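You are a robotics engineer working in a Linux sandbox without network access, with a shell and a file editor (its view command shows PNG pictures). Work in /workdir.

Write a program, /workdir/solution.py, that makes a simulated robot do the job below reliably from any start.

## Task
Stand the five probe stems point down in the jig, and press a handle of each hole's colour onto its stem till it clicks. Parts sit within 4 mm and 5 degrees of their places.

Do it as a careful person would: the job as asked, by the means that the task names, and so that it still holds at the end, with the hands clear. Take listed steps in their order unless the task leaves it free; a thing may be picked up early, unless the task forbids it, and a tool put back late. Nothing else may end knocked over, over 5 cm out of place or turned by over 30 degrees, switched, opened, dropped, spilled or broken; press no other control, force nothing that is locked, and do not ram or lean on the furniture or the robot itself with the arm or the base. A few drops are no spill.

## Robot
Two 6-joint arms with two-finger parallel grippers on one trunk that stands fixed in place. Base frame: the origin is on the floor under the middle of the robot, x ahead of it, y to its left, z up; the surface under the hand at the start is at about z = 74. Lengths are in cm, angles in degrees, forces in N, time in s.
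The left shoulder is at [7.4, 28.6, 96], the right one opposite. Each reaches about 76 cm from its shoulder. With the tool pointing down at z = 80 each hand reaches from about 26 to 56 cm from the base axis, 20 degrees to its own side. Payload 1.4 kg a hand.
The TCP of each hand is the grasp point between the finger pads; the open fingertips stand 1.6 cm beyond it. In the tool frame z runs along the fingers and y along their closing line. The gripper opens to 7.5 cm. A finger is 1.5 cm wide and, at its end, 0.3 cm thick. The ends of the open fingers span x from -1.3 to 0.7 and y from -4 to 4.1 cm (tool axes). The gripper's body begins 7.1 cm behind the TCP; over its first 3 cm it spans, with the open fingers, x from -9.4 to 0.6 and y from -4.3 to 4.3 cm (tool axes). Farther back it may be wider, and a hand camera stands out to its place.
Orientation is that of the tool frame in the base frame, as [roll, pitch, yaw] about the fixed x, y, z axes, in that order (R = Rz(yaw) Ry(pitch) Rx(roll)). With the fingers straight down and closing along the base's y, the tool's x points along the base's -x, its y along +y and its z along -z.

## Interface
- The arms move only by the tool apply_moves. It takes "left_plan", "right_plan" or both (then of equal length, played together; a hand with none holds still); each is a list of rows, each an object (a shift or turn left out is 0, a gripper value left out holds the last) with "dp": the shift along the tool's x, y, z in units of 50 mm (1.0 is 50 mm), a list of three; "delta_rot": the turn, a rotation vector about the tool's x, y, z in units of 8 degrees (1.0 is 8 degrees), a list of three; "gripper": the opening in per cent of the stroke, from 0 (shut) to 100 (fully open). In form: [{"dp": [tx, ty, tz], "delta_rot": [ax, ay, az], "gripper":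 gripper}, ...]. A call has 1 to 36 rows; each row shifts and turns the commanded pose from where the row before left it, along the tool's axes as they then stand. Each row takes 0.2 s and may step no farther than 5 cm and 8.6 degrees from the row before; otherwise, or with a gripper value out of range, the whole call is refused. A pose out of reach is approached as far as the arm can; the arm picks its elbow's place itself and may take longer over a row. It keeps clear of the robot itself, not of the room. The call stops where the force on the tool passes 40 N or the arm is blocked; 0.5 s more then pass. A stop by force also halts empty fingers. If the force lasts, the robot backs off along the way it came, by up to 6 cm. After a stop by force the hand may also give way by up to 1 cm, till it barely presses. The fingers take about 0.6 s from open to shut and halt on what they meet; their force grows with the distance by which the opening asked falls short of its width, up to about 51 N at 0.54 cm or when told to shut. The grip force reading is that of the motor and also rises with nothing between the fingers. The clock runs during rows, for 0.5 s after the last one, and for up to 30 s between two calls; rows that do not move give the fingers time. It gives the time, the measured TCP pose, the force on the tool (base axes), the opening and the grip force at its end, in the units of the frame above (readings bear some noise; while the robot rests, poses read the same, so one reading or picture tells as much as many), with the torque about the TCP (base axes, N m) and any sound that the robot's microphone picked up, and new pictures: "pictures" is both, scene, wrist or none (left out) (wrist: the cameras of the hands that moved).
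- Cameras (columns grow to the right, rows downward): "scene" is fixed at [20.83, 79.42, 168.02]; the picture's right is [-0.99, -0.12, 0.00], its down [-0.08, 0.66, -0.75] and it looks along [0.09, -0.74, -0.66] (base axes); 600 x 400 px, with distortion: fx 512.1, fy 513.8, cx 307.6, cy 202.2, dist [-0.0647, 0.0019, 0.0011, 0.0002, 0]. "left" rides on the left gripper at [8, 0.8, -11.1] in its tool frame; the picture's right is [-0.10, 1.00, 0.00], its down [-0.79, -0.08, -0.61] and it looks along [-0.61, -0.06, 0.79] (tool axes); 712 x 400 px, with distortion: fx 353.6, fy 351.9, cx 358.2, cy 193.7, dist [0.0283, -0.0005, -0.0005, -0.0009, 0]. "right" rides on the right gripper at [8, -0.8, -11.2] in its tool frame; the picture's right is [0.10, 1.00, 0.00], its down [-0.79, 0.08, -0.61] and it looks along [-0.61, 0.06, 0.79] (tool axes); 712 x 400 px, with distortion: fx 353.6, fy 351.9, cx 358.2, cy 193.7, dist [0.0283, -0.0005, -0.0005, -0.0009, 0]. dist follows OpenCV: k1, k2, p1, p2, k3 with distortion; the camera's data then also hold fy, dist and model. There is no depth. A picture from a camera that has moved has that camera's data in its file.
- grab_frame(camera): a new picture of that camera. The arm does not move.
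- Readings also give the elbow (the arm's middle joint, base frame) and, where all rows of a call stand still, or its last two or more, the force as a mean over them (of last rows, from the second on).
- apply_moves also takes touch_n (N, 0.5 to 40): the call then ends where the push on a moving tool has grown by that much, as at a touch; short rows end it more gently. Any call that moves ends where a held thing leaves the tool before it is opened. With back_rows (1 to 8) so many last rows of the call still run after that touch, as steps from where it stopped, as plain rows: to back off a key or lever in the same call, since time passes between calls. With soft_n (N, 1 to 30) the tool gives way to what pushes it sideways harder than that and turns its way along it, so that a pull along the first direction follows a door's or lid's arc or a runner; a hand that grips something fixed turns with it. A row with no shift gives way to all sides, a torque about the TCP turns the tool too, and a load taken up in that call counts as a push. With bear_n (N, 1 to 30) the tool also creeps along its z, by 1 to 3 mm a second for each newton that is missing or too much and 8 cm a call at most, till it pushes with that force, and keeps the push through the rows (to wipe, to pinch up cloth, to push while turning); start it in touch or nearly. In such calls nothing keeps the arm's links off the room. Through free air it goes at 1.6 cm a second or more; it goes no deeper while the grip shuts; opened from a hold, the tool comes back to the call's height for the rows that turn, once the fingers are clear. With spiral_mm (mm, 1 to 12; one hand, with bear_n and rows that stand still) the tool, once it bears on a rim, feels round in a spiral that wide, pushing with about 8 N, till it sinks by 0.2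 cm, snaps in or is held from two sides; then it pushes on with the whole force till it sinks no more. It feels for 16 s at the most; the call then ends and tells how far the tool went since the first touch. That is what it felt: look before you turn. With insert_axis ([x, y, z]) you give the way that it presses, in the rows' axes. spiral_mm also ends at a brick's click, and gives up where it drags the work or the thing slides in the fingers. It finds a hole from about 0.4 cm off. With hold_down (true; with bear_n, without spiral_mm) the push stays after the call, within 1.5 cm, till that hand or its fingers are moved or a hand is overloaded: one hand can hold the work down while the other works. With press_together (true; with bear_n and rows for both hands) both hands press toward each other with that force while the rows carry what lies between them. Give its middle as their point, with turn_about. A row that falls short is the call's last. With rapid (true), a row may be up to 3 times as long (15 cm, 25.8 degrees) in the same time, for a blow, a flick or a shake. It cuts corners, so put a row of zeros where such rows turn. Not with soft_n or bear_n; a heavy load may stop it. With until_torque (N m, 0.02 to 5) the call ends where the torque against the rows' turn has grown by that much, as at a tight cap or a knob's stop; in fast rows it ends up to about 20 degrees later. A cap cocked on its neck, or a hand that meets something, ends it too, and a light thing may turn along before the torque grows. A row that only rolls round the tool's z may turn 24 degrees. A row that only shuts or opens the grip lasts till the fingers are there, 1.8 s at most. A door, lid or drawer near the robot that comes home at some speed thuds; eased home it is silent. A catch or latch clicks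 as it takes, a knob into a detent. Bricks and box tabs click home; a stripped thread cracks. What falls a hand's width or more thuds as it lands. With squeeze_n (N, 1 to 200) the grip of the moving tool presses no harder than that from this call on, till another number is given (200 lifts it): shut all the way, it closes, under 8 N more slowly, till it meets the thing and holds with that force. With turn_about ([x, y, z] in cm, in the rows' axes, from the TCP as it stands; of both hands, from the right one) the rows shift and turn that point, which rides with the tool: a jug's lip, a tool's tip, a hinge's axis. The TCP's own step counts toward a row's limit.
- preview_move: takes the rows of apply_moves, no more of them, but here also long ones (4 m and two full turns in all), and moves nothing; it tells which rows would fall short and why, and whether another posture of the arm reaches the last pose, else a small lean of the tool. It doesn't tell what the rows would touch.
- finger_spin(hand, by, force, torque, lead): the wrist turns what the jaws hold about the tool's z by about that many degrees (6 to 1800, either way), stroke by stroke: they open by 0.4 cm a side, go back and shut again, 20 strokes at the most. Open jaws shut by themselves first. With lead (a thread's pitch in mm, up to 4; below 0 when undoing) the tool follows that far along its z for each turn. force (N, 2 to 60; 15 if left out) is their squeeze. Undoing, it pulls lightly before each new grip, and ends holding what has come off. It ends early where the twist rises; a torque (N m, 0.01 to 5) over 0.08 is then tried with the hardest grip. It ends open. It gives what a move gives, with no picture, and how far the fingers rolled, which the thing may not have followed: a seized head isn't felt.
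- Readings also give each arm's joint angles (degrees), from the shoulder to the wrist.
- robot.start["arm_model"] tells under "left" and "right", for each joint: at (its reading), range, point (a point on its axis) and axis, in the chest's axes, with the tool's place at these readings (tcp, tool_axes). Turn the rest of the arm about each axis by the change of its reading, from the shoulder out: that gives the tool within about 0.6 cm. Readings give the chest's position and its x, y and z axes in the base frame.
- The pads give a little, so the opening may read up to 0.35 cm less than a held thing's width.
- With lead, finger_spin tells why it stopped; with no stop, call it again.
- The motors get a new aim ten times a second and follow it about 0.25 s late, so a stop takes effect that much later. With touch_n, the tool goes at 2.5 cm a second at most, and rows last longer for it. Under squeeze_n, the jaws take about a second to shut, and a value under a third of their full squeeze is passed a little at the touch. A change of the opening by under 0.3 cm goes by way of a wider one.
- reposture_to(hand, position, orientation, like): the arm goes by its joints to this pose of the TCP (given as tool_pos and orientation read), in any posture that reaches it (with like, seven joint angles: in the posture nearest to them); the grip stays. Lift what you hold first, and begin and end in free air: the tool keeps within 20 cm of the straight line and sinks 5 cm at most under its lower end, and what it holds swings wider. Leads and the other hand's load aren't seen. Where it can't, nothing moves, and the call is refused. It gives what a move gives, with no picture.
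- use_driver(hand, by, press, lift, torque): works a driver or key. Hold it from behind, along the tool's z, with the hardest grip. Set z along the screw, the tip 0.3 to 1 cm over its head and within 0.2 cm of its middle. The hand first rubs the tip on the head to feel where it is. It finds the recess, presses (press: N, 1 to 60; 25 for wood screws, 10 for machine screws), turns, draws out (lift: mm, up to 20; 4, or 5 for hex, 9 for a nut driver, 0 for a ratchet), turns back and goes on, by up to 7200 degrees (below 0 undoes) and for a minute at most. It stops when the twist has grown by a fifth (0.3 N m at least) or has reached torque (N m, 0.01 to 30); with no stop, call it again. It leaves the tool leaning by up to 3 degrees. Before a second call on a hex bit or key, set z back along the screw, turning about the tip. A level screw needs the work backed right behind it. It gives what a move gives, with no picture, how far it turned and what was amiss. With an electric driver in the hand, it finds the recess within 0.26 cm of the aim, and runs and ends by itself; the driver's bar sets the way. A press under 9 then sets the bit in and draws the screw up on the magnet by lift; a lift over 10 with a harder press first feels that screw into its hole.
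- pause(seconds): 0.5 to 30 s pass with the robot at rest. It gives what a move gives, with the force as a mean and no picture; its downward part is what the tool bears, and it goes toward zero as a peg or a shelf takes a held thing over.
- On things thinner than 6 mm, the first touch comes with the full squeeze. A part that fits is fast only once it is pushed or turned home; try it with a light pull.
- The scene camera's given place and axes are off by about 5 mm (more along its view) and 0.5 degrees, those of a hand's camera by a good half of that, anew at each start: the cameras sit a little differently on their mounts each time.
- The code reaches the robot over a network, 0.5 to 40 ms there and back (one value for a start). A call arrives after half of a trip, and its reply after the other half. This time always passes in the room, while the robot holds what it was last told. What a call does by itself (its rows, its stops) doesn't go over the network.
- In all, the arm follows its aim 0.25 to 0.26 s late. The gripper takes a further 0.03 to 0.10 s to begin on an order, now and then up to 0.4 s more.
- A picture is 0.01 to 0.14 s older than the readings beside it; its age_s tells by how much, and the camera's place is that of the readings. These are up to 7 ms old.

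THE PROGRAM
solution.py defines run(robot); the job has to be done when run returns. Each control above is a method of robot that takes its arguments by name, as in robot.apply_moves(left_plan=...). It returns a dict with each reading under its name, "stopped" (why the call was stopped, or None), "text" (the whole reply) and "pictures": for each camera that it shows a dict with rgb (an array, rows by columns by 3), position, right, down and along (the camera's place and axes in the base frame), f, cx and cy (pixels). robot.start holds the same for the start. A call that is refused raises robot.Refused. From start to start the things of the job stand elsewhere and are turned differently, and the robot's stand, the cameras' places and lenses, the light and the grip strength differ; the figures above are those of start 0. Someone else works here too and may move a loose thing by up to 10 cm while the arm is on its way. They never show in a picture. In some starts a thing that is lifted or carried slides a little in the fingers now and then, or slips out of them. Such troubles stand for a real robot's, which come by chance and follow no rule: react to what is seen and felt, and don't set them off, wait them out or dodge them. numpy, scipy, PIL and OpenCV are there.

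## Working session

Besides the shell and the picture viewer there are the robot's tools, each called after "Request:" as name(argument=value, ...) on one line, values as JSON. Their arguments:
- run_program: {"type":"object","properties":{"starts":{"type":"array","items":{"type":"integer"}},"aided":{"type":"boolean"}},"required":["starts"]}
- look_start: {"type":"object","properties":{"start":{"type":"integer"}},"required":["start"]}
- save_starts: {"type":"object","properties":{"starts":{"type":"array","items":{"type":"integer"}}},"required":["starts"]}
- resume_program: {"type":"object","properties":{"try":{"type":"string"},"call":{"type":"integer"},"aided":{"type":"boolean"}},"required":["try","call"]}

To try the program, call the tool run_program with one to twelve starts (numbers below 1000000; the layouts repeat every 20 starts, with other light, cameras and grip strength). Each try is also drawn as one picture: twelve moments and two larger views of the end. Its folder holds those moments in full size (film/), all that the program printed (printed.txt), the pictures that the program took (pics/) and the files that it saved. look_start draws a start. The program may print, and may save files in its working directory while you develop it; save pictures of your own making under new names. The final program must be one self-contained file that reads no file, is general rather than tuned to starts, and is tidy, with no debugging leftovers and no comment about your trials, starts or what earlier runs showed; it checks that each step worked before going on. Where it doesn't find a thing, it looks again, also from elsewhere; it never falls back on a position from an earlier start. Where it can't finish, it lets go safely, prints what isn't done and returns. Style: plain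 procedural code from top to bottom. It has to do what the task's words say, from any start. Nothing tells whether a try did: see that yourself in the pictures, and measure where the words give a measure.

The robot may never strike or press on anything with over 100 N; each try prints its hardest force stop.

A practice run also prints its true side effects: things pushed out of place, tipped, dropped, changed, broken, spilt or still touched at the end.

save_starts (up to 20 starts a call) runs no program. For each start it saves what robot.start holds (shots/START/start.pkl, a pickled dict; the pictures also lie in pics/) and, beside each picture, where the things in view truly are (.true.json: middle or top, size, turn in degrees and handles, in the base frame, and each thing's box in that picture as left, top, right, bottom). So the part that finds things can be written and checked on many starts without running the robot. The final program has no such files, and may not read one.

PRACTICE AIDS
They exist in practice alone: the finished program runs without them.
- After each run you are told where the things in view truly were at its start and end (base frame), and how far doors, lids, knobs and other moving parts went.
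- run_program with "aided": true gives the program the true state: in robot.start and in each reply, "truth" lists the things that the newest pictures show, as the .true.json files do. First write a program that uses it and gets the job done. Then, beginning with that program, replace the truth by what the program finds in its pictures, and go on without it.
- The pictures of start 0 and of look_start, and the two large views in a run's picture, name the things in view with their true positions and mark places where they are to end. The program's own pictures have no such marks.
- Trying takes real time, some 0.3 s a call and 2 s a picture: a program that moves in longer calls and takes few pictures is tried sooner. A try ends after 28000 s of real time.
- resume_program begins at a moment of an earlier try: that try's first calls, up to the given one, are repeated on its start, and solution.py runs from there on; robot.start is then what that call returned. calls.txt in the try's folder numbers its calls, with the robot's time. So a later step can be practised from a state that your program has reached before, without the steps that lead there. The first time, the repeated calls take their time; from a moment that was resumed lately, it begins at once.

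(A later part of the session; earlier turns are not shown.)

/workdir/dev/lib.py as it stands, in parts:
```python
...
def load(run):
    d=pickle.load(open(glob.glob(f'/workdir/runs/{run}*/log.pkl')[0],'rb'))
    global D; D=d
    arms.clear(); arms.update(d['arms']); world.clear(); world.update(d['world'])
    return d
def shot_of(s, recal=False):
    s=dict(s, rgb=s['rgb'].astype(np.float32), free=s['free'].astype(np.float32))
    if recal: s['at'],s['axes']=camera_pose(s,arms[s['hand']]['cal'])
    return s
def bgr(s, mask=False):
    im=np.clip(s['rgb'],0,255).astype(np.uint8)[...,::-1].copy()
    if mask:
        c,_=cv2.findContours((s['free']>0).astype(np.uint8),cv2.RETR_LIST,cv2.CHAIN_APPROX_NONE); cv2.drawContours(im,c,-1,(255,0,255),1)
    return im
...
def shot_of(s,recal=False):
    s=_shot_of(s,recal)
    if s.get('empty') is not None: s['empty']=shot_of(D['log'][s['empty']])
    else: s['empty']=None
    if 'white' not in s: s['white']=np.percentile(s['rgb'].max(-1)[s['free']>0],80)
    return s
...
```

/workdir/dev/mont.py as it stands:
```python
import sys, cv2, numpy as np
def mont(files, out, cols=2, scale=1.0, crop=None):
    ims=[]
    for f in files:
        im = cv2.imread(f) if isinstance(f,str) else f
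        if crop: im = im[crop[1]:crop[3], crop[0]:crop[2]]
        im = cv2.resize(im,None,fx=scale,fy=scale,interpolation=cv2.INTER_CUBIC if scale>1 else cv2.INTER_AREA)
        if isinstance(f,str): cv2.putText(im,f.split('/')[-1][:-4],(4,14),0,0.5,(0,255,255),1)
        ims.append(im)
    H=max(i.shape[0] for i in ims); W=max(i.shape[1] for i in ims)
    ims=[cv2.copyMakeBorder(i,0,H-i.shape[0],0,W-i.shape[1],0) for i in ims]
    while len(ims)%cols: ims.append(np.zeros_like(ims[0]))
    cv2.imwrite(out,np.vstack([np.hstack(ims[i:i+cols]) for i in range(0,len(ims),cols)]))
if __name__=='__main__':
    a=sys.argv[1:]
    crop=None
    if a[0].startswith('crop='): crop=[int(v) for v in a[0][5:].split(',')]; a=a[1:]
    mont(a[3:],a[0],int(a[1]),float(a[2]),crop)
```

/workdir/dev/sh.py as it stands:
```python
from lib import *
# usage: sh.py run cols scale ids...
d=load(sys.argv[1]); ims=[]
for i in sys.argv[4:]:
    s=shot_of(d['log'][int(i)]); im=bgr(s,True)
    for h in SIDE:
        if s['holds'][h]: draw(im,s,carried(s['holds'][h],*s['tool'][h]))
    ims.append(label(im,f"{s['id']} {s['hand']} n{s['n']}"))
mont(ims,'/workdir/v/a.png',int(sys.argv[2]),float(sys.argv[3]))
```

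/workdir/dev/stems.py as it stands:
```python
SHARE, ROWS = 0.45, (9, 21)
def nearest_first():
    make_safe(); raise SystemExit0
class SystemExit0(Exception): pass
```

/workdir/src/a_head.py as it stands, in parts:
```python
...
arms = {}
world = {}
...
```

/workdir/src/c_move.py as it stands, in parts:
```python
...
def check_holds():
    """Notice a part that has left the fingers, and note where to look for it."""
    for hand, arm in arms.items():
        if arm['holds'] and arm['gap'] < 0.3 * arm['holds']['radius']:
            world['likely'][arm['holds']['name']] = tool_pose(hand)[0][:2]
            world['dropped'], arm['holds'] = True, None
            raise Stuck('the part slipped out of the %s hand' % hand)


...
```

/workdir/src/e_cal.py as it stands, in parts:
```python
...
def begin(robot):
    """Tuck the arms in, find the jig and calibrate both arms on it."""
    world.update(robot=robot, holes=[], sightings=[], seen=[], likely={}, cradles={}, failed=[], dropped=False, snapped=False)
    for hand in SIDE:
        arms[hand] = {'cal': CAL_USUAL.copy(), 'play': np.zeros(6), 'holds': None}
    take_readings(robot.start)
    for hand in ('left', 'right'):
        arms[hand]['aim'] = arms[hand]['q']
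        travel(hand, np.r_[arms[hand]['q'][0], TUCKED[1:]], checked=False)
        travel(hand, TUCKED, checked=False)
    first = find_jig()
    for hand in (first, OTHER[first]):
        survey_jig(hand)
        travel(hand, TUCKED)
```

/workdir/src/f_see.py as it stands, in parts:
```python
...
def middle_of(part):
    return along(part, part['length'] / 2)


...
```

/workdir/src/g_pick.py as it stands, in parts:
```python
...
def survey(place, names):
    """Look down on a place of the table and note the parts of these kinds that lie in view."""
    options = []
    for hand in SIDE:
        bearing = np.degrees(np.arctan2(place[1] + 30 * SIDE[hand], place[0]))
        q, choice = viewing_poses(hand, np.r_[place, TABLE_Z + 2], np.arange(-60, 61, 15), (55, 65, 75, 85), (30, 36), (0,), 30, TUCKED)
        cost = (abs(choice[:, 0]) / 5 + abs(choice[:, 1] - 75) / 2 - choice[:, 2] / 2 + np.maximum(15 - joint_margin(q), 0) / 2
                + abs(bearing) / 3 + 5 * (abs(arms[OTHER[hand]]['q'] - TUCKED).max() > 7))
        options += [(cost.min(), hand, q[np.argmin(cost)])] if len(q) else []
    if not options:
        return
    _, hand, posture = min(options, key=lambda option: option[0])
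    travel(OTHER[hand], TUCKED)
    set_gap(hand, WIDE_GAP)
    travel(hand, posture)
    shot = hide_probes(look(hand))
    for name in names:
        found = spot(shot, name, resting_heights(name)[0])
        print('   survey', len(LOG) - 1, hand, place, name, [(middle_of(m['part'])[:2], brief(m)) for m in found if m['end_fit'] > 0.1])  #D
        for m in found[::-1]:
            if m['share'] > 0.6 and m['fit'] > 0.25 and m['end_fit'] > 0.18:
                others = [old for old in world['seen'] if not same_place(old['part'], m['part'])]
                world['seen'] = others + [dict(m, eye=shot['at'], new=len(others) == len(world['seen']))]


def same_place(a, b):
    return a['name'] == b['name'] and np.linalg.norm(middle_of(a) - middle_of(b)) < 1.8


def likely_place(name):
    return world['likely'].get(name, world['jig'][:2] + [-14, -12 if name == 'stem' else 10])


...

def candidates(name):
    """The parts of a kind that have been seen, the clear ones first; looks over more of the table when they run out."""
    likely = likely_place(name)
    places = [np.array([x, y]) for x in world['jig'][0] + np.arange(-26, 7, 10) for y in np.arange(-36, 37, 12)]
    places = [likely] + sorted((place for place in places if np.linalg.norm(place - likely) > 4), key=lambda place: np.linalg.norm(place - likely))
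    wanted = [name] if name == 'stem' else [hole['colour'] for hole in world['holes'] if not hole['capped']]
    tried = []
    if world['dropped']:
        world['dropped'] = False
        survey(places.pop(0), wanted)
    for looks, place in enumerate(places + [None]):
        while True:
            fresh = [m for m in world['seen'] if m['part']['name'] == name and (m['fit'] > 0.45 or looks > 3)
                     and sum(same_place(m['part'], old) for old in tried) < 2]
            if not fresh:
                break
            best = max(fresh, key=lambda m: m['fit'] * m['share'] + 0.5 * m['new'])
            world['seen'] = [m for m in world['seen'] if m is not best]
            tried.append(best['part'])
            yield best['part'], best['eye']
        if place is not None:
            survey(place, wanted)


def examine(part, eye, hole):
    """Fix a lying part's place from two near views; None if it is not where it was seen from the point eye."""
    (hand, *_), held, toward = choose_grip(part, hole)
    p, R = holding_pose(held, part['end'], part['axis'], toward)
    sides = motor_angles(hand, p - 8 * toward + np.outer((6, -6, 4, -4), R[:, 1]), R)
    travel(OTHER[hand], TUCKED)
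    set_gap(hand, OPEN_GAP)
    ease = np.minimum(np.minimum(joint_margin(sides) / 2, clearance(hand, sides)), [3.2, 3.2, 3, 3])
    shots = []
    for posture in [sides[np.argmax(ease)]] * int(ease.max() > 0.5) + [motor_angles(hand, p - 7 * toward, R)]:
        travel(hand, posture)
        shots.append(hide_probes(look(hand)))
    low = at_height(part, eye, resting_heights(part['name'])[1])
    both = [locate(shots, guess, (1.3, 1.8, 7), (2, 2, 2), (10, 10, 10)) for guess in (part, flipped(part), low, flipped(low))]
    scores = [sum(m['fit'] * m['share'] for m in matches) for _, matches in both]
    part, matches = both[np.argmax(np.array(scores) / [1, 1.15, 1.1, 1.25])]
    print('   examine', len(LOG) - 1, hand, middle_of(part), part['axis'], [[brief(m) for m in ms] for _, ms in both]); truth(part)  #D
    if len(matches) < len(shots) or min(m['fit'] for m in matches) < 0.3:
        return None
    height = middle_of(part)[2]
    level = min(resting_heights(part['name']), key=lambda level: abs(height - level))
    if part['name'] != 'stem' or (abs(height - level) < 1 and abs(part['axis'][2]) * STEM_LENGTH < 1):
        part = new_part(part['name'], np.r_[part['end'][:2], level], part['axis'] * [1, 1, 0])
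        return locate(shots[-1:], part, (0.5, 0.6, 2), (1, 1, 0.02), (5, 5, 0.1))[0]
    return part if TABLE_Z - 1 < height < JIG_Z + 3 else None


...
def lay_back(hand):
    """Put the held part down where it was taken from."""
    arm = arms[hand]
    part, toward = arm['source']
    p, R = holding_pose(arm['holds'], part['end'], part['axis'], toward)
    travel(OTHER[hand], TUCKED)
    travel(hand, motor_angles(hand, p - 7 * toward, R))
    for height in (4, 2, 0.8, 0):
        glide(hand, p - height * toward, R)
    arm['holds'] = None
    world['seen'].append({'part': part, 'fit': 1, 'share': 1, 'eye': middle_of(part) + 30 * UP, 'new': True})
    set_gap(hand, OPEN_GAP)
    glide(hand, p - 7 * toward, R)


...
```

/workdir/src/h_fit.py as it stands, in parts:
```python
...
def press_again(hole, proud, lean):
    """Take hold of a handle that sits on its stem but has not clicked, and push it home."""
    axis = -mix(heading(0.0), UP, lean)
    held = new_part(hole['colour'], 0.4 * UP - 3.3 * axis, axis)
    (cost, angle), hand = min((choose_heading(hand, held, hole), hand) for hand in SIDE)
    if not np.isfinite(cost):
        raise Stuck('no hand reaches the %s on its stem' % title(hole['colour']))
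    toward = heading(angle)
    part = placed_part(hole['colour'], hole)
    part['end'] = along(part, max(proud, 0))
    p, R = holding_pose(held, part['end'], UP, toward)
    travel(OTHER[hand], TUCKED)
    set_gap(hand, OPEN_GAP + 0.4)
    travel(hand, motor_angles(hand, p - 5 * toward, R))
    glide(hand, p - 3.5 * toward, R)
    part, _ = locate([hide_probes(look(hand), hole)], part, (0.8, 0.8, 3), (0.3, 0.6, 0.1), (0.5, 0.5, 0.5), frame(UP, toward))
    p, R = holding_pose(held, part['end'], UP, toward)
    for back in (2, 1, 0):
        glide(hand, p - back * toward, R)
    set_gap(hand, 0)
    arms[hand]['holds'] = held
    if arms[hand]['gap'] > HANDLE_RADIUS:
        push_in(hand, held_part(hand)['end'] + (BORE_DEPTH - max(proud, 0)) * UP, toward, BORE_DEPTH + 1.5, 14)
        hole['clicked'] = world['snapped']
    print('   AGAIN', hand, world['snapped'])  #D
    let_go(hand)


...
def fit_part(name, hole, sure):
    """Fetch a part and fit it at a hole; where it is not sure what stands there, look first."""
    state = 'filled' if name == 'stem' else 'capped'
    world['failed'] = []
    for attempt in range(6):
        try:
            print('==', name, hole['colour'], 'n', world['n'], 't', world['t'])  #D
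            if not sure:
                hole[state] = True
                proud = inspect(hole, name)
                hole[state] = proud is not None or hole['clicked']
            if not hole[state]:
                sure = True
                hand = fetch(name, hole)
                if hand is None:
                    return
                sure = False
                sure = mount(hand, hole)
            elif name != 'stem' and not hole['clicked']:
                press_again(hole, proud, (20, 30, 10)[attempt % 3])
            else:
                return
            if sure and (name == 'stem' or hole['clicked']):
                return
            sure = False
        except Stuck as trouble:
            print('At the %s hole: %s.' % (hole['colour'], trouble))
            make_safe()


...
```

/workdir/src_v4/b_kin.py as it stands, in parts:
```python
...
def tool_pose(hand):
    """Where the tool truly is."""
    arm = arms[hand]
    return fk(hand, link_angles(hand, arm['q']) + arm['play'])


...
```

```bash
cd /workdir && grep -vE "^      push|watch|shows" runs/030_start0/log.txt | sed -n 8,62p | cut -c1-250
```

```text
   down 75 [-0.01  0.07 -0.1 ] [ 0.9 -1.   2.1]
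   shut 0.3 [-0.08  0.03 -0.03]
   lifted 31 [8.84 0.1  3.52] [-0.94 -0.   -0.34] ['f0.54 s0.15 e0.00']
   INJECT drop stem [ 33.71 -21.31  85.38] [0.39 0.73 0.56] n 79
At the black hole: the part slipped out of the right hand.
== stem black n 84 t 155.7
   survey 35 right [ 33.69 -21.53] stem [(([ 29.6, -22.1]), 'f0.57 s1.00 e0.25'), (([30.96, -2.35]), 'f0.39 s0.99 e0.11'), (([ 33.29, -21.78]), 'f0.51 s0.71 e0.26'), (([ 28.29, -17.  ]), 'f0.32 s0.86 e0.16')]
   grip ((17.27215870066957), ('right', 20, (6.0), 0)) 138 room 3.2
   examine 37 right [ 22.54 -21.74  77.11] [0.02 1.   0.  ] [['f0.57 s0.35 e0.00', 'f0.59 s0.96 e0.34'], ['f0.57 s0.36 e-0.00', 'f0.61 s0.59 e0.00'], ['f0.56 s0.34 e0.00', 'f0.58 s0.95 e0.32'], ['f0.56 s0.35 e-0.00', 'f0.61 s0.59 e-0.01']]
      truth {'centre': [23.4, -21.4, 76.6], 'yaw': 54.0, 'tilt': 90}
   grip ((17.190109098072476), ('right', 20, (6.0), 0)) 138 room 3.3
   low 38 [0.06 0.13 0.  ] ['f0.60 s0.68 e0.30']
   down 106 [0.09 0.11 0.02] [ 1.5 -1.5  3. ]
   shut 0.3 [0.06 0.12 0.06]
   lifted 39 [8.67 0.13 3.47] [-0.94 -0.01 -0.34] ['f0.50 s0.15 e0.00']
   measure 41 [ 0.32 -0.    0.01] [ 0.04  0.   -0.12] ['f0.57 s0.78 e0.23']
   measure 42 [0.12 0.   0.07] [-0.02  0.    0.07] ['f0.57 s0.78 e0.28']
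   PUSHED stem nudge [0. 0. 0.] deep 4.12 False
== stem blue n 133 t 248.7
   grip ((2.333466000096285), ('right', 20, (0.0), 0)) 180 room 7.2
   examine 45 right [ 33.24 -21.86  76.72] [ 0.02  1.   -0.  ] [['f0.57 s0.35 e0.00', 'f0.52 s0.93 e0.36'], ['f0.58 s0.36 e0.00', 'f0.53 s0.58 e-0.01'], ['f0.57 s0.34 e0.00', 'f0.51 s0.92 e0.35'], ['f0.57 s0.35 e0.00', 'f0.50 s0.55 e0.00']]
      truth {'centre': [34.2, -21.5, 76.6], 'yaw': -180.0, 'tilt': 90}
   grip ((2.333466000096285), ('right', 20, (0.0), 0)) 180 room 7.2
   low 46 [0.   0.04 0.  ] ['f0.50 s0.66 e0.28']
   down 145 [-0.03 -0.08 -0.  ] [-0.5  0.7  2.3]
   shut 0.3 [-0.05 -0.09  0.02]
   lifted 47 [8.8  0.14 3.47] [-0.94 -0.01 -0.34] ['f0.47 s0.15 e0.00']
   measure 49 [0.07 0.   0.03] [-0.04  0.    0.12] ['f0.36 s0.79 e0.21']
   measure 49 [0.07 0.   0.03] [-0.04  0.    0.12] ['f0.36 s0.79 e0.21']
   measure 50 [0.17 0.   0.07] [ 0.    0.   -0.01] ['f0.36 s0.78 e0.22']
   measure 50 [0.17 0.   0.07] [ 0.    0.   -0.01] ['f0.36 s0.78 e0.22']
   PUSHED stem nudge [0. 0. 0.] deep 1.56 False
   measure 51 [-0.05 -0.   -0.33] [-0.51  0.    1.51] ['f0.41 s0.80 e0.21']
   measure 51 [-0.05 -0.   -0.33] [-0.51  0.    1.51] ['f0.41 s0.80 e0.21']
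   measure 52 [0.08 0.   0.01] [ 0.    0.   -0.01] ['f0.35 s0.79 e0.20']
   measure 52 [0.08 0.   0.01] [ 0.    0.   -0.01] ['f0.35 s0.79 e0.20']
   PUSHED stem nudge [ 0.23 -0.39  0.  ] deep 0.35 False
   measure 53 [-0.1   0.   -0.02] [-0.01 -0.    0.02] ['f0.40 s0.80 e0.21']
   measure 53 [-0.1   0.   -0.02] [-0.01 -0.    0.02] ['f0.40 s0.80 e0.21']
   measure 54 [0.12 0.   0.04] [-0.01  0.    0.04] ['f0.37 s0.79 e0.21']
   measure 54 [0.12 0.   0.04] [-0.01  0.    0.04] ['f0.37 s0.79 e0.21']
   PUSHED stem nudge [-0.23  0.39  0.  ] deep 1.54 False
   measure 55 [-0.07 -0.   -0.08] [-0.16  0.    0.51] ['f0.43 s0.80 e0.21']
   measure 55 [-0.07 -0.   -0.08] [-0.16  0.    0.51] ['f0.43 s0.80 e0.21']
   measure 56 [ 0.09 -0.   -0.03] [-0.01  0.    0.04] ['f0.33 s0.80 e0.22']
   measure 56 [ 0.09 -0.   -0.03] [-0.01  0.    0.04] ['f0.33 s0.80 e0.22']
   PUSHED stem nudge [0. 0. 0.] deep 1.55 False
   measure 58 [ 0.21  0.   -0.23] [-0.48  0.    1.62] ['f0.27 s0.79 e0.24']
   measure 58 [-0.  0. -0.] [ 0. -0. -0.] []
   measure 60 [-0. -0.  0.] [ 0.  0. -0.] []
   measure 60 [0.09 0.   0.04] [ 0.02  0.   -0.07] []
   measure 62 [ 0. -0.  0.] [ 0. -0.  0.] []
   measure 62 [ 0. -0.  0.] [ 0. -0.  0.] []
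At the blue hole: the stem does not find its seat.
== stem blue n 263 t 493.6
```

```bash
cd /workdir/dev && python3 sh.py 030_start0 2 1 35 46 47 50 && grep -A8 "measure 50" ../runs/030_start0/log.txt | grep push | cut -c1-170
```

```text
      push 161 deep -0.38 force 0.0 off [-0.   -0.02] tilt [0.19 0.09] lead [ 0.17  0.63  1.01 -2.22  0.49  0.64] F [0.8 0.  4.3]
      push 162 deep 0.31 force 0.0 off [-0.06 -0.02] tilt [-0.2  -0.06] lead [ 0.11  0.61  0.58 -1.43  0.35  0.65] F [ 0.2 -0.2  4.2]
      push 163 deep 0.90 force 0.0 off [-0.04  0.02] tilt [ 0.   -0.07] lead [ 0.06  0.82  0.5  -1.42  0.25  0.52] F [ 1.1 -0.1  4.3]
      push 164 deep 1.35 force 0.0 off [0.01 0.04] tilt [-0.2  -0.17] lead [ 0.06  1.08  0.37 -1.3   0.2   0.41] F [ 0.  -0.7  3.7]
      push 165 deep 1.49 force 0.0 off [0.21 0.13] tilt [-0.68 -0.38] lead [ 0.02  1.6   0.34 -1.04  0.1   0.32] F [-2.9 -1.5  7.6]
      push 166 deep 1.53 force 1.0 off [0.25 0.15] tilt [-0.78 -0.43] lead [-0.05  1.1   0.35  2.16 -0.08  0.16] F [-2.3 -1.3  4.1]
      push 167 deep 1.54 force 2.2 off [0.22 0.17] tilt [-0.76 -0.42] lead [-0.23  0.74  0.39  5.38 -0.36 -0.03] F [-0.5 -2.1  2.6]
      push 168 deep 1.59 force 3.0 off [0.15 0.2 ] tilt [-0.22 -0.24] lead [-0.17  0.55  0.78  7.04 -0.3  -0.14] F [ 0.5 -0.2 -0.2]
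```

View /workdir/v/a.png

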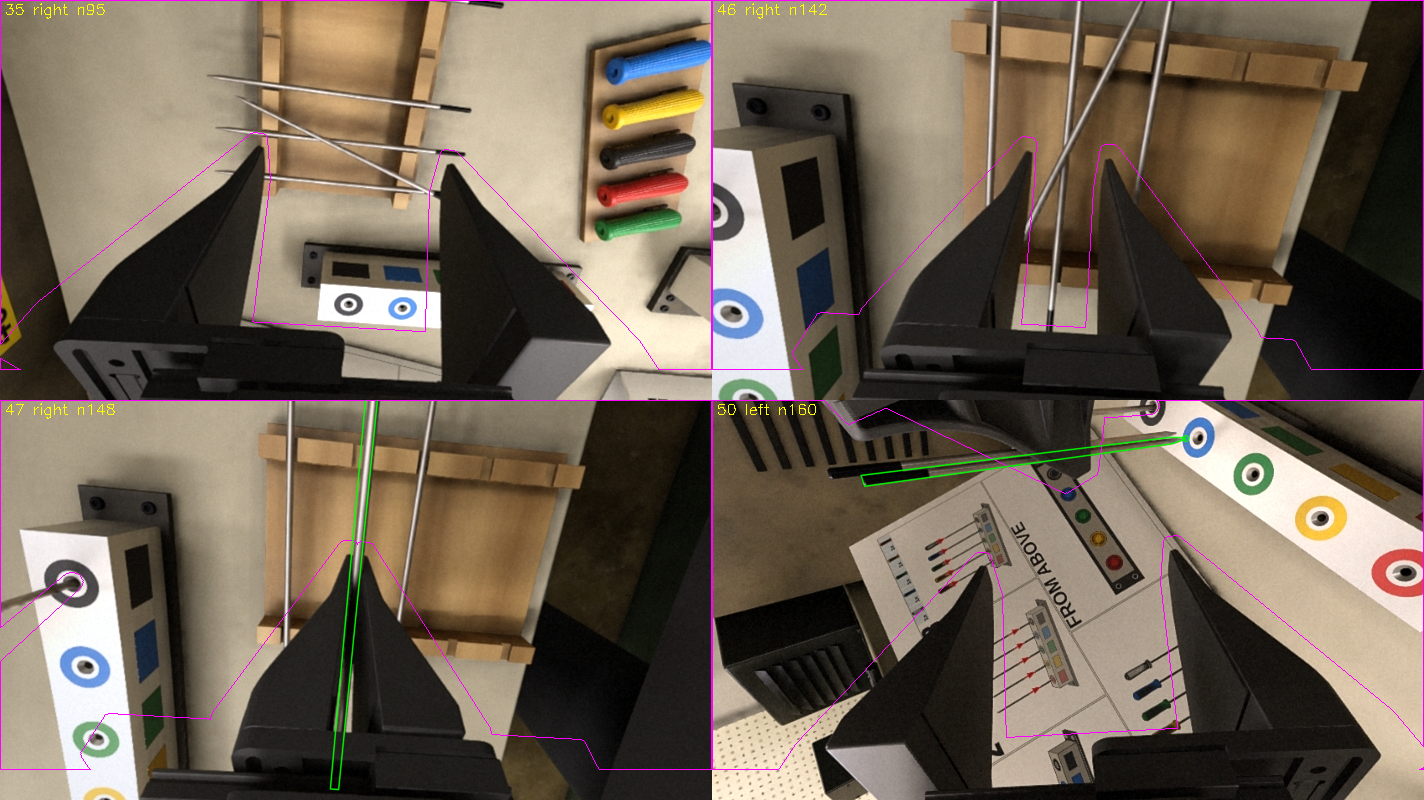

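```bash
cd /workdir && python3 - <<'E'
def sub(f,a,b):
    s=open('src/'+f).read(); assert s.count(a)==1,(f,a,s.count(a))
    open('src/'+f,'w').write(s.replace(a,b))
sub('g_pick.py',"""                others = [old for old in world['seen'] if not same_place(old['part'], m['part'])]
                world['seen'] = others + [dict(m, eye=shot['at'], new=len(others) == len(world['seen']))]
""","""                world['seen'] = [old for old in world['seen'] if not same_place(old['part'], m['part'])] + [dict(m, eye=shot['at'])]
""")
sub('g_pick.py',", 'new': True}","}")
sub('g_pick.py',"""    return a['name'] == b['name'] and np.linalg.norm(middle_of(a) - middle_of(b)) < 1.8
""","""    return a['name'] == b['name'] and np.linalg.norm(middle_of(a) - middle_of(b)) < 1.8 and askew(a, b) < 0.2


def askew(a, b):
    return np.linalg.norm(np.cross(a['axis'], b['axis']))
""")
s=open('src/g_pick.py').read()
a=s.index('def candidates'); b=s.index('def examine')
s=s[:a]+'''def candidates(name):
    """The parts of a kind that have been seen, the clear ones first; looks over more of the table when they run out.

    After a drop, all loose parts of the kind are looked for anew, and one that lies across the others comes first.
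    """
    def sighted():
        return [m for m in world['seen'] if m['part']['name'] == name]

    likely = likely_place(name)
    places = [np.array([x, y]) for x in world['jig'][0] + np.arange(-26, 7, 10) for y in np.arange(-36, 37, 12)]
    places = [likely] + sorted((place for place in places if np.linalg.norm(place - likely) > 4), key=lambda place: np.linalg.norm(place - likely))
    wanted = [name] if name == 'stem' else [hole['colour'] for hole in world['holes'] if not hole['capped']]
    loose = sum(not hole['filled'] for hole in world['holes']) if name == 'stem' else 1
    dropped, world['dropped'] = world['dropped'] == name, None
    if dropped:
        world['seen'] = [m for m in world['seen'] if m['part']['name'] not in wanted]
        for place in places[:5]:
            if sum(m['fit'] > 0.4 for m in sighted()) < loose:
                survey(place, wanted)
    tried = []
    for looks, place in enumerate(places + [None]):
        while True:
            fresh = [m for m in sighted() if (m['fit'] > 0.45 - 0.05 * dropped or looks > 3) and sum(same_place(m['part'], old) for old in tried) < 2]
            if not fresh:
                break
            best = max(fresh, key=lambda m: m['fit'] * m['share'] + (3 * askew(m['part'], world['cradles'][name]) if dropped else 0))
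            world['seen'] = [m for m in world['seen'] if m is not best]
            tried.append(best['part'])
            yield best['part'], best['eye']
        if place is not None:
            survey(place, wanted)


'''+s[b:]
open('src/g_pick.py','w').write(s)
sub('c_move.py',"""            world['likely'][arm['holds']['name']] = tool_pose(hand)[0][:2]
            world['dropped'], arm['holds'] = True, None
""","""            world['dropped'], arm['holds'] = arm['holds']['name'], None
            world['likely'][world['dropped']] = tool_pose(hand)[0][:2]
""")
sub('e_cal.py',"dropped=False","dropped=None")
sub('h_fit.py',"for attempt in range(6):","for attempt in range(5):")
sub('h_fit.py',"""    arms[hand]['holds'] = held
    if arms""","""    arms[hand]['holds'] = held
    if arms""")
E
grep -n "cradles\|source" src/*.py | cut -c1-160
sed -i 's/SHARE, ROWS = .*/SHARE, ROWS = 1.0, (6, 12)/' dev/stems.py; ./build.sh dev/stems.py dev/inject.py
```

```text
src/e_cal.py:132:    world.update(robot=robot, holes=[], sightings=[], seen=[], likely={}, cradles={}, failed=[], dropped=None, snapped=False)
src/g_pick.py:150:            best = max(fresh, key=lambda m: m['fit'] * m['share'] + (3 * askew(m['part'], world['cradles'][name]) if dropped else 0))
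src/g_pick.py:223:    arm['source'] = (near, toward)
src/g_pick.py:224:    world['cradles'].setdefault(near['name'], near)
src/g_pick.py:236:    part, toward = arm['source']
src/g_pick.py:251:    part, toward = arm['source']
src/g_pick.py:252:    cradle = world['cradles'][part['name']]
src/g_pick.py:264:                    least, arm['source'] = cost + effort, (place, down)
src/g_pick.py:265:    print('   TURN', middle_of(part), part['axis'], middle_of(arm['source'][0]), arm['source'][0]['axis'], least)  #D
```

Request:
run_program(starts=[3,6,10,14,18,19], aided=true)

```text
start 3: the program ran to its end; ended at 763 s after 409 calls; force stops 0; side effects: none; picture: runs/031_start3/film.png
truly, at the start (base frame, cm): probe stem middle [30.2, -19.1, 76.6], turned 99.0 degrees; probe stem middle [33.8, -18.7, 76.6], turned 99.0 degrees; probe stem middle [37.4, -18.3, 76.6], turned 99.0 degrees; probe stem middle [40.9, -17.4, 76.6], turned 99.0 degrees; probe stem middle [44.5, -17.0, 76.6], turned 99.0 degrees; red handle middle [40.3, 3.6, 75.7], turned 91.0 degrees; yellow handle middle [33.1, 2.6, 75.7], turned 91.0 degrees; green handle middle [43.8, 4.1, 75.7], turned 91.0 degrees; blue handle middle [29.6, 2.1, 75.7], turned 91.0 degrees; black handle middle [36.7, 3.1, 75.7], turned 91.0 degrees; stem rest middle [37.4, -18.1, 75.4], turned -81.0 degrees; red hose plug middle [30.2, 14.9, 74.7], turned 90.0 degrees; handle board middle [36.7, 3.1, 74.5], turned -82.0 degrees; blue hose plug middle [38.8, 14.9, 74.7], turned 90.0 degrees; yellow hose plug middle [34.5, 18.9, 74.7], turned 90.0 degrees; green hose plug middle [43.1, 18.9, 74.7], turned 90.0 degrees
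truly, at the end (base frame, cm): probe stem middle [53.1, -14.7, 84.9], turned -66.0 degrees; probe stem middle [53.0, -19.8, 84.9], turned -156.0 degrees; probe stem middle [52.9, -10.1, 84.9], turned -66.0 degrees; probe stem middle [52.9, -0.4, 84.9], turned -121.0 degrees; probe stem middle [52.9, -5.3, 84.9], turned -153.0 degrees; red handle middle [40.3, 3.6, 75.7], turned 91.0 degrees; yellow handle middle [33.1, 2.6, 75.7], turned 91.0 degrees; green handle middle [43.8, 4.1, 75.7], turned 91.0 degrees; blue handle middle [29.6, 2.1, 75.7], turned 91.0 degrees; black handle middle [36.7, 3.1, 75.7], turned 91.0 degrees; yellow hose plug middle [34.5, 18.9, 74.7], turned 90.0 degrees; red hose plug middle [30.2, 14.9, 74.7], turned 90.0 degrees; stem rest middle [37.0, -18.2, 75.4], turned -82.0 degrees; blue hose plug middle [38.8, 14.9, 74.7], turned 90.0 degrees; green hose plug middle [43.1, 18.9, 74.7], turned 90.0 degrees; handle board middle [36.7, 3.1, 74.5], turned -82.0 degrees
At the black hole: the part slipped out of the right hand.
At the blue hole: the part slipped out of the right hand.
At the green hole: the part slipped out of the right hand.
At the yellow hole: the part slipped out of the right hand.
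At the red hole: the part slipped out of the right hand.

start 6: the program ran to its end; ended at 778 s after 416 calls; force stops 0; side effects: none; picture: runs/031_start6/film.png
truly, at the start (base frame, cm): probe stem middle [30.0, -19.2, 76.6], turned 92.0 degrees; probe stem middle [33.6, -19.3, 76.6], turned 92.0 degrees; probe stem middle [37.2, -19.3, 76.6], turned 92.0 degrees; probe stem middle [40.8, -18.8, 76.6], turned 92.0 degrees; probe stem middle [44.4, -18.9, 76.6], turned 92.0 degrees; red handle middle [40.2, 1.1, 75.7], turned 95.0 degrees; yellow handle middle [33.1, -0.3, 75.7], turned 95.0 degrees; green handle middle [43.7, 1.8, 75.7], turned 95.0 degrees; blue handle middle [29.6, -1.0, 75.7], turned 95.0 degrees; black handle middle [36.6, 0.4, 75.7], turned 95.0 degrees; stem rest middle [37.2, -19.1, 75.4], turned -88.0 degrees; red hose plug middle [30.2, 14.9, 74.7], turned 90.0 degrees; handle board middle [36.6, 0.4, 74.5], turned -79.0 degrees; blue hose plug middle [38.8, 14.9, 74.7], turned 90.0 degrees; yellow hose plug middle [34.5, 18.9, 74.7], turned 90.0 degrees; green hose plug middle [43.1, 18.9, 74.7], turned 90.0 degrees
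truly, at the end (base frame, cm): probe stem middle [52.9, -14.8, 84.9], turned -123.0 degrees; probe stem middle [52.9, -10.0, 84.9], turned -151.0 degrees; probe stem middle [52.9, -0.4, 84.9], turned -152.0 degrees; probe stem middle [52.9, -5.2, 84.9], turned -151.0 degrees; red handle middle [40.2, 1.1, 75.7], turned 95.0 degrees; yellow handle middle [33.1, -0.3, 75.7], turned 95.0 degrees; green handle middle [43.7, 1.8, 75.7], turned 95.0 degrees; blue handle middle [29.6, -1.0, 75.7], turned 95.0 degrees; black handle middle [36.6, 0.4, 75.7], turned 95.0 degrees; stem rest middle [36.8, -19.2, 75.4], turned -89.0 degrees; blue hose plug middle [38.8, 14.9, 74.7], turned 90.0 degrees; green hose plug middle [43.1, 18.9, 74.7], turned 90.0 degrees; handle board middle [36.6, 0.4, 74.5], turned -79.0 degrees
At the black hole: the part slipped out of the right hand.
At the blue hole: the part slipped out of the right hand.
At the green hole: the part slipped out of the right hand.
At the yellow hole: the part slipped out of the right hand.
At the yellow hole: the fingers did not close on the stem.
At the red hole: the part slipped out of the right hand.

start 10: the program ran to its end; ended at 715 s after 396 calls; force stops 0; side effects: none; picture: runs/031_start10/film.png
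truly, at the start (base frame, cm): probe stem middle [30.7, -25.4, 76.6], turned 96.0 degrees; probe stem middle [34.3, -25.2, 76.6], turned 96.0 degrees; probe stem middle [37.9, -25.0, 76.6], turned 96.0 degrees; probe stem middle [41.4, -24.2, 76.6], turned 96.0 degrees; probe stem middle [45.0, -23.9, 76.6], turned 96.0 degrees; red handle middle [41.1, -3.3, 75.7], turned 78.0 degrees; yellow handle middle [33.9, -2.6, 75.7], turned 78.0 degrees; green handle middle [44.7, -3.7, 75.7], turned 78.0 degrees; blue handle middle [30.4, -2.2, 75.7], turned 78.0 degrees; black handle middle [37.5, -3.0, 75.7], turned 78.0 degrees; stem rest middle [37.9, -24.8, 75.4], turned -84.0 degrees; red hose plug middle [30.2, 15.0, 74.7], turned 90.0 degrees; handle board middle [37.5, -3.0, 74.5], turned -96.0 degrees; blue hose plug middle [38.8, 15.0, 74.7], turned 90.0 degrees; yellow hose plug middle [34.5, 19.0, 74.7], turned 90.0 degrees; green hose plug middle [43.1, 19.0, 74.7], turned 90.0 degrees
truly, at the end (base frame, cm): probe stem middle [52.8, -10.0, 84.9], turned -149.0 degrees; probe stem middle [53.1, -5.2, 84.9], turned -154.0 degrees; probe stem middle [53.0, -0.5, 84.9], turned -166.0 degrees; red handle middle [41.1, -3.3, 75.7], turned 78.0 degrees; yellow handle middle [33.9, -2.6, 75.7], turned 78.0 degrees; green handle middle [44.7, -3.7, 75.7], turned 78.0 degrees; blue handle middle [30.4, -2.2, 75.7], turned 78.0 degrees; black handle middle [37.5, -3.0, 75.7], turned 78.0 degrees; stem rest middle [37.7, -24.8, 75.4], turned -83.0 degrees; red hose plug middle [30.2, 15.0, 74.7], turned 90.0 degrees; blue hose plug middle [38.8, 15.0, 74.7], turned 90.0 degrees; green hose plug middle [43.1, 19.0, 74.7], turned 90.0 degrees; handle board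 middle [37.5, -3.0, 74.5], turned -96.0 degrees
At the black hole: the part slipped out of the right hand.
At the blue hole: the part slipped out of the right hand.
At the green hole: the part slipped out of the right hand.
At the yellow hole: the part slipped out of the right hand.
At the red hole: the part slipped out of the right hand.

start 14: the program ran to its end; ended at 730 s after 394 calls; force stops 0; side effects: none; picture: runs/031_start14/film.png
truly, at the start (base frame, cm): probe stem middle [27.3, -20.6, 76.6], turned 119.0 degrees; probe stem middle [30.6, -19.0, 76.6], turned 119.0 degrees; probe stem middle [33.8, -17.4, 76.6], turned 119.0 degrees; probe stem middle [36.7, -15.3, 76.6], turned 119.0 degrees; probe stem middle [40.0, -13.7, 76.6], turned 119.0 degrees; red handle middle [35.4, 10.1, 75.7], turned 85.0 degrees; yellow handle middle [28.2, 9.9, 75.7], turned 85.0 degrees; green handle middle [39.0, 10.1, 75.7], turned 85.0 degrees; blue handle middle [24.6, 9.8, 75.7], turned 85.0 degrees; black handle middle [31.8, 10.0, 75.7], turned 85.0 degrees; handle board middle [31.8, 10.0, 74.5], turned -89.0 degrees; blue hose plug middle [33.8, 24.9, 74.7], turned 90.0 degrees; stem rest middle [33.7, -17.2, 75.4], turned -61.0 degrees; red hose plug middle [25.2, 24.9, 74.7], turned 90.0 degrees; yellow hose plug middle [29.5, 28.9, 74.7], turned 90.0 degrees; green hose plug middle [38.1, 28.9, 74.7], turned 90.0 degrees
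truly, at the end (base frame, cm): probe stem middle [47.9, -4.9, 84.9], turned -170.0 degrees; probe stem middle [48.1, -9.5, 84.9], turned 156.0 degrees; probe stem middle [47.9, 0.0, 84.9], turned -124.0 degrees; probe stem middle [47.9, 4.8, 84.9], turned -155.0 degrees; probe stem middle [47.9, 9.6, 84.9], turned -40.0 degrees; red handle middle [35.4, 10.1, 75.7], turned 85.0 degrees; yellow handle middle [28.2, 9.9, 75.7], turned 85.0 degrees; green handle middle [39.0, 10.1, 75.7], turned 85.0 degrees; blue handle middle [24.6, 9.8, 75.7], turned 85.0 degrees; black handle middle [31.8, 10.0, 75.7], turned 85.0 degrees; red hose plug middle [25.2, 24.9, 74.7], turned 90.0 degrees; yellow hose plug middle [29.5, 28.9, 74.7], turned 90.0 degrees; blue hose plug middle [33.8, 24.9, 74.7], turned 90.0 degrees; green hose plug middle [38.1, 28.9, 74.7], turned 90.0 degrees; stem rest middle [33.2, -17.6, 75.4], turned -61.0 degrees; handle board middle [31.8, 10.0, 74.5], turned -89.0 degrees
At the black hole: the part slipped out of the right hand.
At the blue hole: the part slipped out of the right hand.
At the green hole: the part slipped out of the right hand.
At the yellow hole: the part slipped out of the right hand.
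At the red hole: the part slipped out of the right hand.

start 18: the program ran to its end; ended at 801 s after 421 calls; force stops 0; side effects: none; picture: runs/031_start18/film.png
truly, at the start (base frame, cm): probe stem middle [32.7, -6.9, 76.6], turned 90.0 degrees; probe stem middle [36.3, -7.1, 76.6], turned 90.0 degrees; probe stem middle [39.9, -7.3, 76.6], turned 90.0 degrees; probe stem middle [43.5, -6.9, 76.6], turned 90.0 degrees; probe stem middle [47.1, -7.1, 76.6], turned 90.0 degrees; red handle middle [42.0, 14.3, 75.7], turned 98.0 degrees; yellow handle middle [35.0, 12.6, 75.7], turned 98.0 degrees; green handle middle [45.5, 15.2, 75.7], turned 98.0 degrees; blue handle middle [31.5, 11.7, 75.7], turned 98.0 degrees; black handle middle [38.5, 13.5, 75.7], turned 98.0 degrees; stem rest middle [39.9, -7.1, 75.4], turned -90.0 degrees; handle board middle [38.5, 13.5, 74.5], turned -76.0 degrees; red hose plug middle [30.2, 29.9, 74.7], turned 90.0 degrees; blue hose plug middle [38.8, 29.9, 74.7], turned 90.0 degrees; yellow hose plug middle [34.5, 33.9, 74.7], turned 90.0 degrees; green hose plug middle [43.1, 33.9, 74.7], turned 90.0 degrees
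truly, at the end (base frame, cm): probe stem middle [52.9, -4.6, 84.9], turned -97.0 degrees; probe stem middle [52.9, 0.2, 84.9], turned -152.0 degrees; probe stem middle [52.9, 5.0, 84.9], turned -154.0 degrees; probe stem middle [52.9, 9.7, 84.9], turned -154.0 degrees; probe stem middle [53.2, 14.6, 84.9], turned -146.0 degrees; red handle middle [42.0, 14.3, 75.7], turned 98.0 degrees; yellow handle middle [35.0, 12.6, 75.7], turned 98.0 degrees; green handle middle [45.5, 15.2, 75.7], turned 98.0 degrees; blue handle middle [31.5, 11.7, 75.7], turned 98.0 degrees; black handle middle [38.5, 13.5, 75.7], turned 98.0 degrees; handle board middle [38.5, 13.5, 74.5], turned -76.0 degrees; stem rest middle [39.9, -7.2, 75.4], turned -89.0 degrees
At the black hole: the part slipped out of the right hand.
At the blue hole: the part slipped out of the right hand.
At the green hole: the part slipped out of the right hand.
At the yellow hole: the part slipped out of the right hand.
At the red hole: the part slipped out of the right hand.

start 19: the program ran to its end; ended at 767 s after 414 calls; force stops 0; side effects: none; picture: runs/031_start19/film.png
truly, at the start (base frame, cm): probe stem middle [32.3, -31.4, 76.6], turned 104.0 degrees; probe stem middle [35.8, -30.8, 76.6], turned 104.0 degrees; probe stem middle [39.4, -30.1, 76.6], turned 104.0 degrees; probe stem middle [42.8, -28.9, 76.6], turned 104.0 degrees; probe stem middle [46.3, -28.2, 76.6], turned 104.0 degrees; red handle middle [41.0, -3.9, 75.7], turned 90.0 degrees; yellow handle middle [33.8, -4.7, 75.7], turned 90.0 degrees; green handle middle [44.6, -3.5, 75.7], turned 90.0 degrees; blue handle middle [30.3, -5.1, 75.7], turned 90.0 degrees; black handle middle [37.4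, -4.3, 75.7], turned 90.0 degrees; handle board middle [37.4, -4.3, 74.5], turned -83.0 degrees; red hose plug middle [30.2, 10.0, 74.7], turned 90.0 degrees; stem rest middle [39.3, -29.9, 75.4], turned -76.0 degrees; blue hose plug middle [38.8, 10.0, 74.7], turned 90.0 degrees; yellow hose plug middle [34.5, 14.0, 74.7], turned 90.0 degrees; green hose plug middle [43.1, 14.0, 74.7], turned 90.0 degrees
truly, at the end (base frame, cm): probe stem middle [52.9, -10.2, 84.9], turned -123.0 degrees; probe stem middle [53.0, -24.6, 84.9], turned 150.0 degrees; probe stem middle [52.9, -15.0, 84.9], turned 174.0 degrees; probe stem middle [53.1, -19.8, 84.9], turned -156.0 degrees; probe stem middle [52.9, -5.4, 84.9], turned -171.0 degrees; red handle middle [41.0, -3.9, 75.7], turned 90.0 degrees; yellow handle middle [33.8, -4.7, 75.7], turned 90.0 degrees; green handle middle [44.6, -3.5, 75.7], turned 90.0 degrees; blue handle middle [30.3, -5.1, 75.7], turned 90.0 degrees; black handle middle [37.4, -4.3, 75.7], turned 90.0 degrees; stem rest middle [38.8, -30.0, 75.4], turned -76.0 degrees; yellow hose plug middle [34.5, 14.0, 74.7], turned 90.0 degrees; red hose plug middle [30.2, 10.0, 74.7], turned 90.0 degrees; blue hose plug middle [38.8, 10.0, 74.7], turned 90.0 degrees; green hose plug middle [43.1, 14.0, 74.7], turned 90.0 degrees; handle board middle [37.4, -4.3, 74.5], turned -83.0 degrees
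At the black hole: the part slipped out of the right hand.
At the blue hole: the part slipped out of the right hand.
At the green hole: the part slipped out of the right hand.
At the yellow hole: the part slipped out of the right hand.
At the red hole: the part slipped out of the right hand.
```

```bash
cd /workdir; for r in runs/031_start6 runs/031_start10; do echo $r; grep -E "PUSHED|shows|did not close" $r/log.txt | cut -c1-120; done; cd dev; python3 - <<'E'
from lib import *
ims=[]
for r in ('031_start6','031_start10'):
    im=cv2.imread(f'/workdir/runs/{r}/film.png'); ims.append(im[600:1000,:640])
for r in ('031_start6','031_start10'):
    d=load(r); ims.append(cv2.resize(bgr(shot_of(d['log'][-1])),(640,400)))
mont(ims,'/workdir/v/a.png',2,1)
E
```

```text
runs/031_start6
   shows 30 stem black f0.24 s0.74 e-0.00 off -2.24
   shows 31 stem black f0.09 s0.85 e0.14 off 0.22
   shows 32 stem black f0.10 s0.88 e0.11 off 2.14
   PUSHED stem nudge [0. 0. 0.] deep 3.90 False
   shows 45 stem black f0.70 s0.78 e0.15 off -0.74
   PUSHED stem nudge [0. 0. 0.] deep 4.04 False
   shows 61 stem blue f0.74 s0.78 e0.31 off -0.67
   PUSHED stem nudge [0. 0. 0.] deep 3.76 False
   shows 76 stem green f0.71 s0.78 e0.24 off -0.69
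At the yellow hole: the fingers did not close on the stem.
   PUSHED stem nudge [0. 0. 0.] deep 3.76 False
   shows 93 stem yellow f0.67 s0.78 e0.25 off -0.64
   PUSHED stem nudge [0. 0. 0.] deep 4.26 False
   shows 106 stem red f0.71 s0.78 e0.23 off -0.67
runs/031_start10
   PUSHED stem nudge [0. 0. 0.] deep 3.76 False
   shows 43 stem black f0.71 s0.79 e0.25 off -0.39
   PUSHED stem nudge [0. 0. 0.] deep 3.96 False
   shows 58 stem blue f0.72 s0.78 e0.24 off -0.74
   PUSHED stem nudge [0. 0. 0.] deep 3.78 False
   shows 71 stem green f0.71 s0.78 e0.28 off -0.72
   PUSHED stem nudge [0. 0. 0.] deep 3.65 False
   shows 84 stem yellow f0.65 s0.80 e0.22 off -0.20
   PUSHED stem nudge [0. 0. 0.] deep 4.12 False
   shows 96 stem red f0.62 s0.79 e0.27 off -0.24
```

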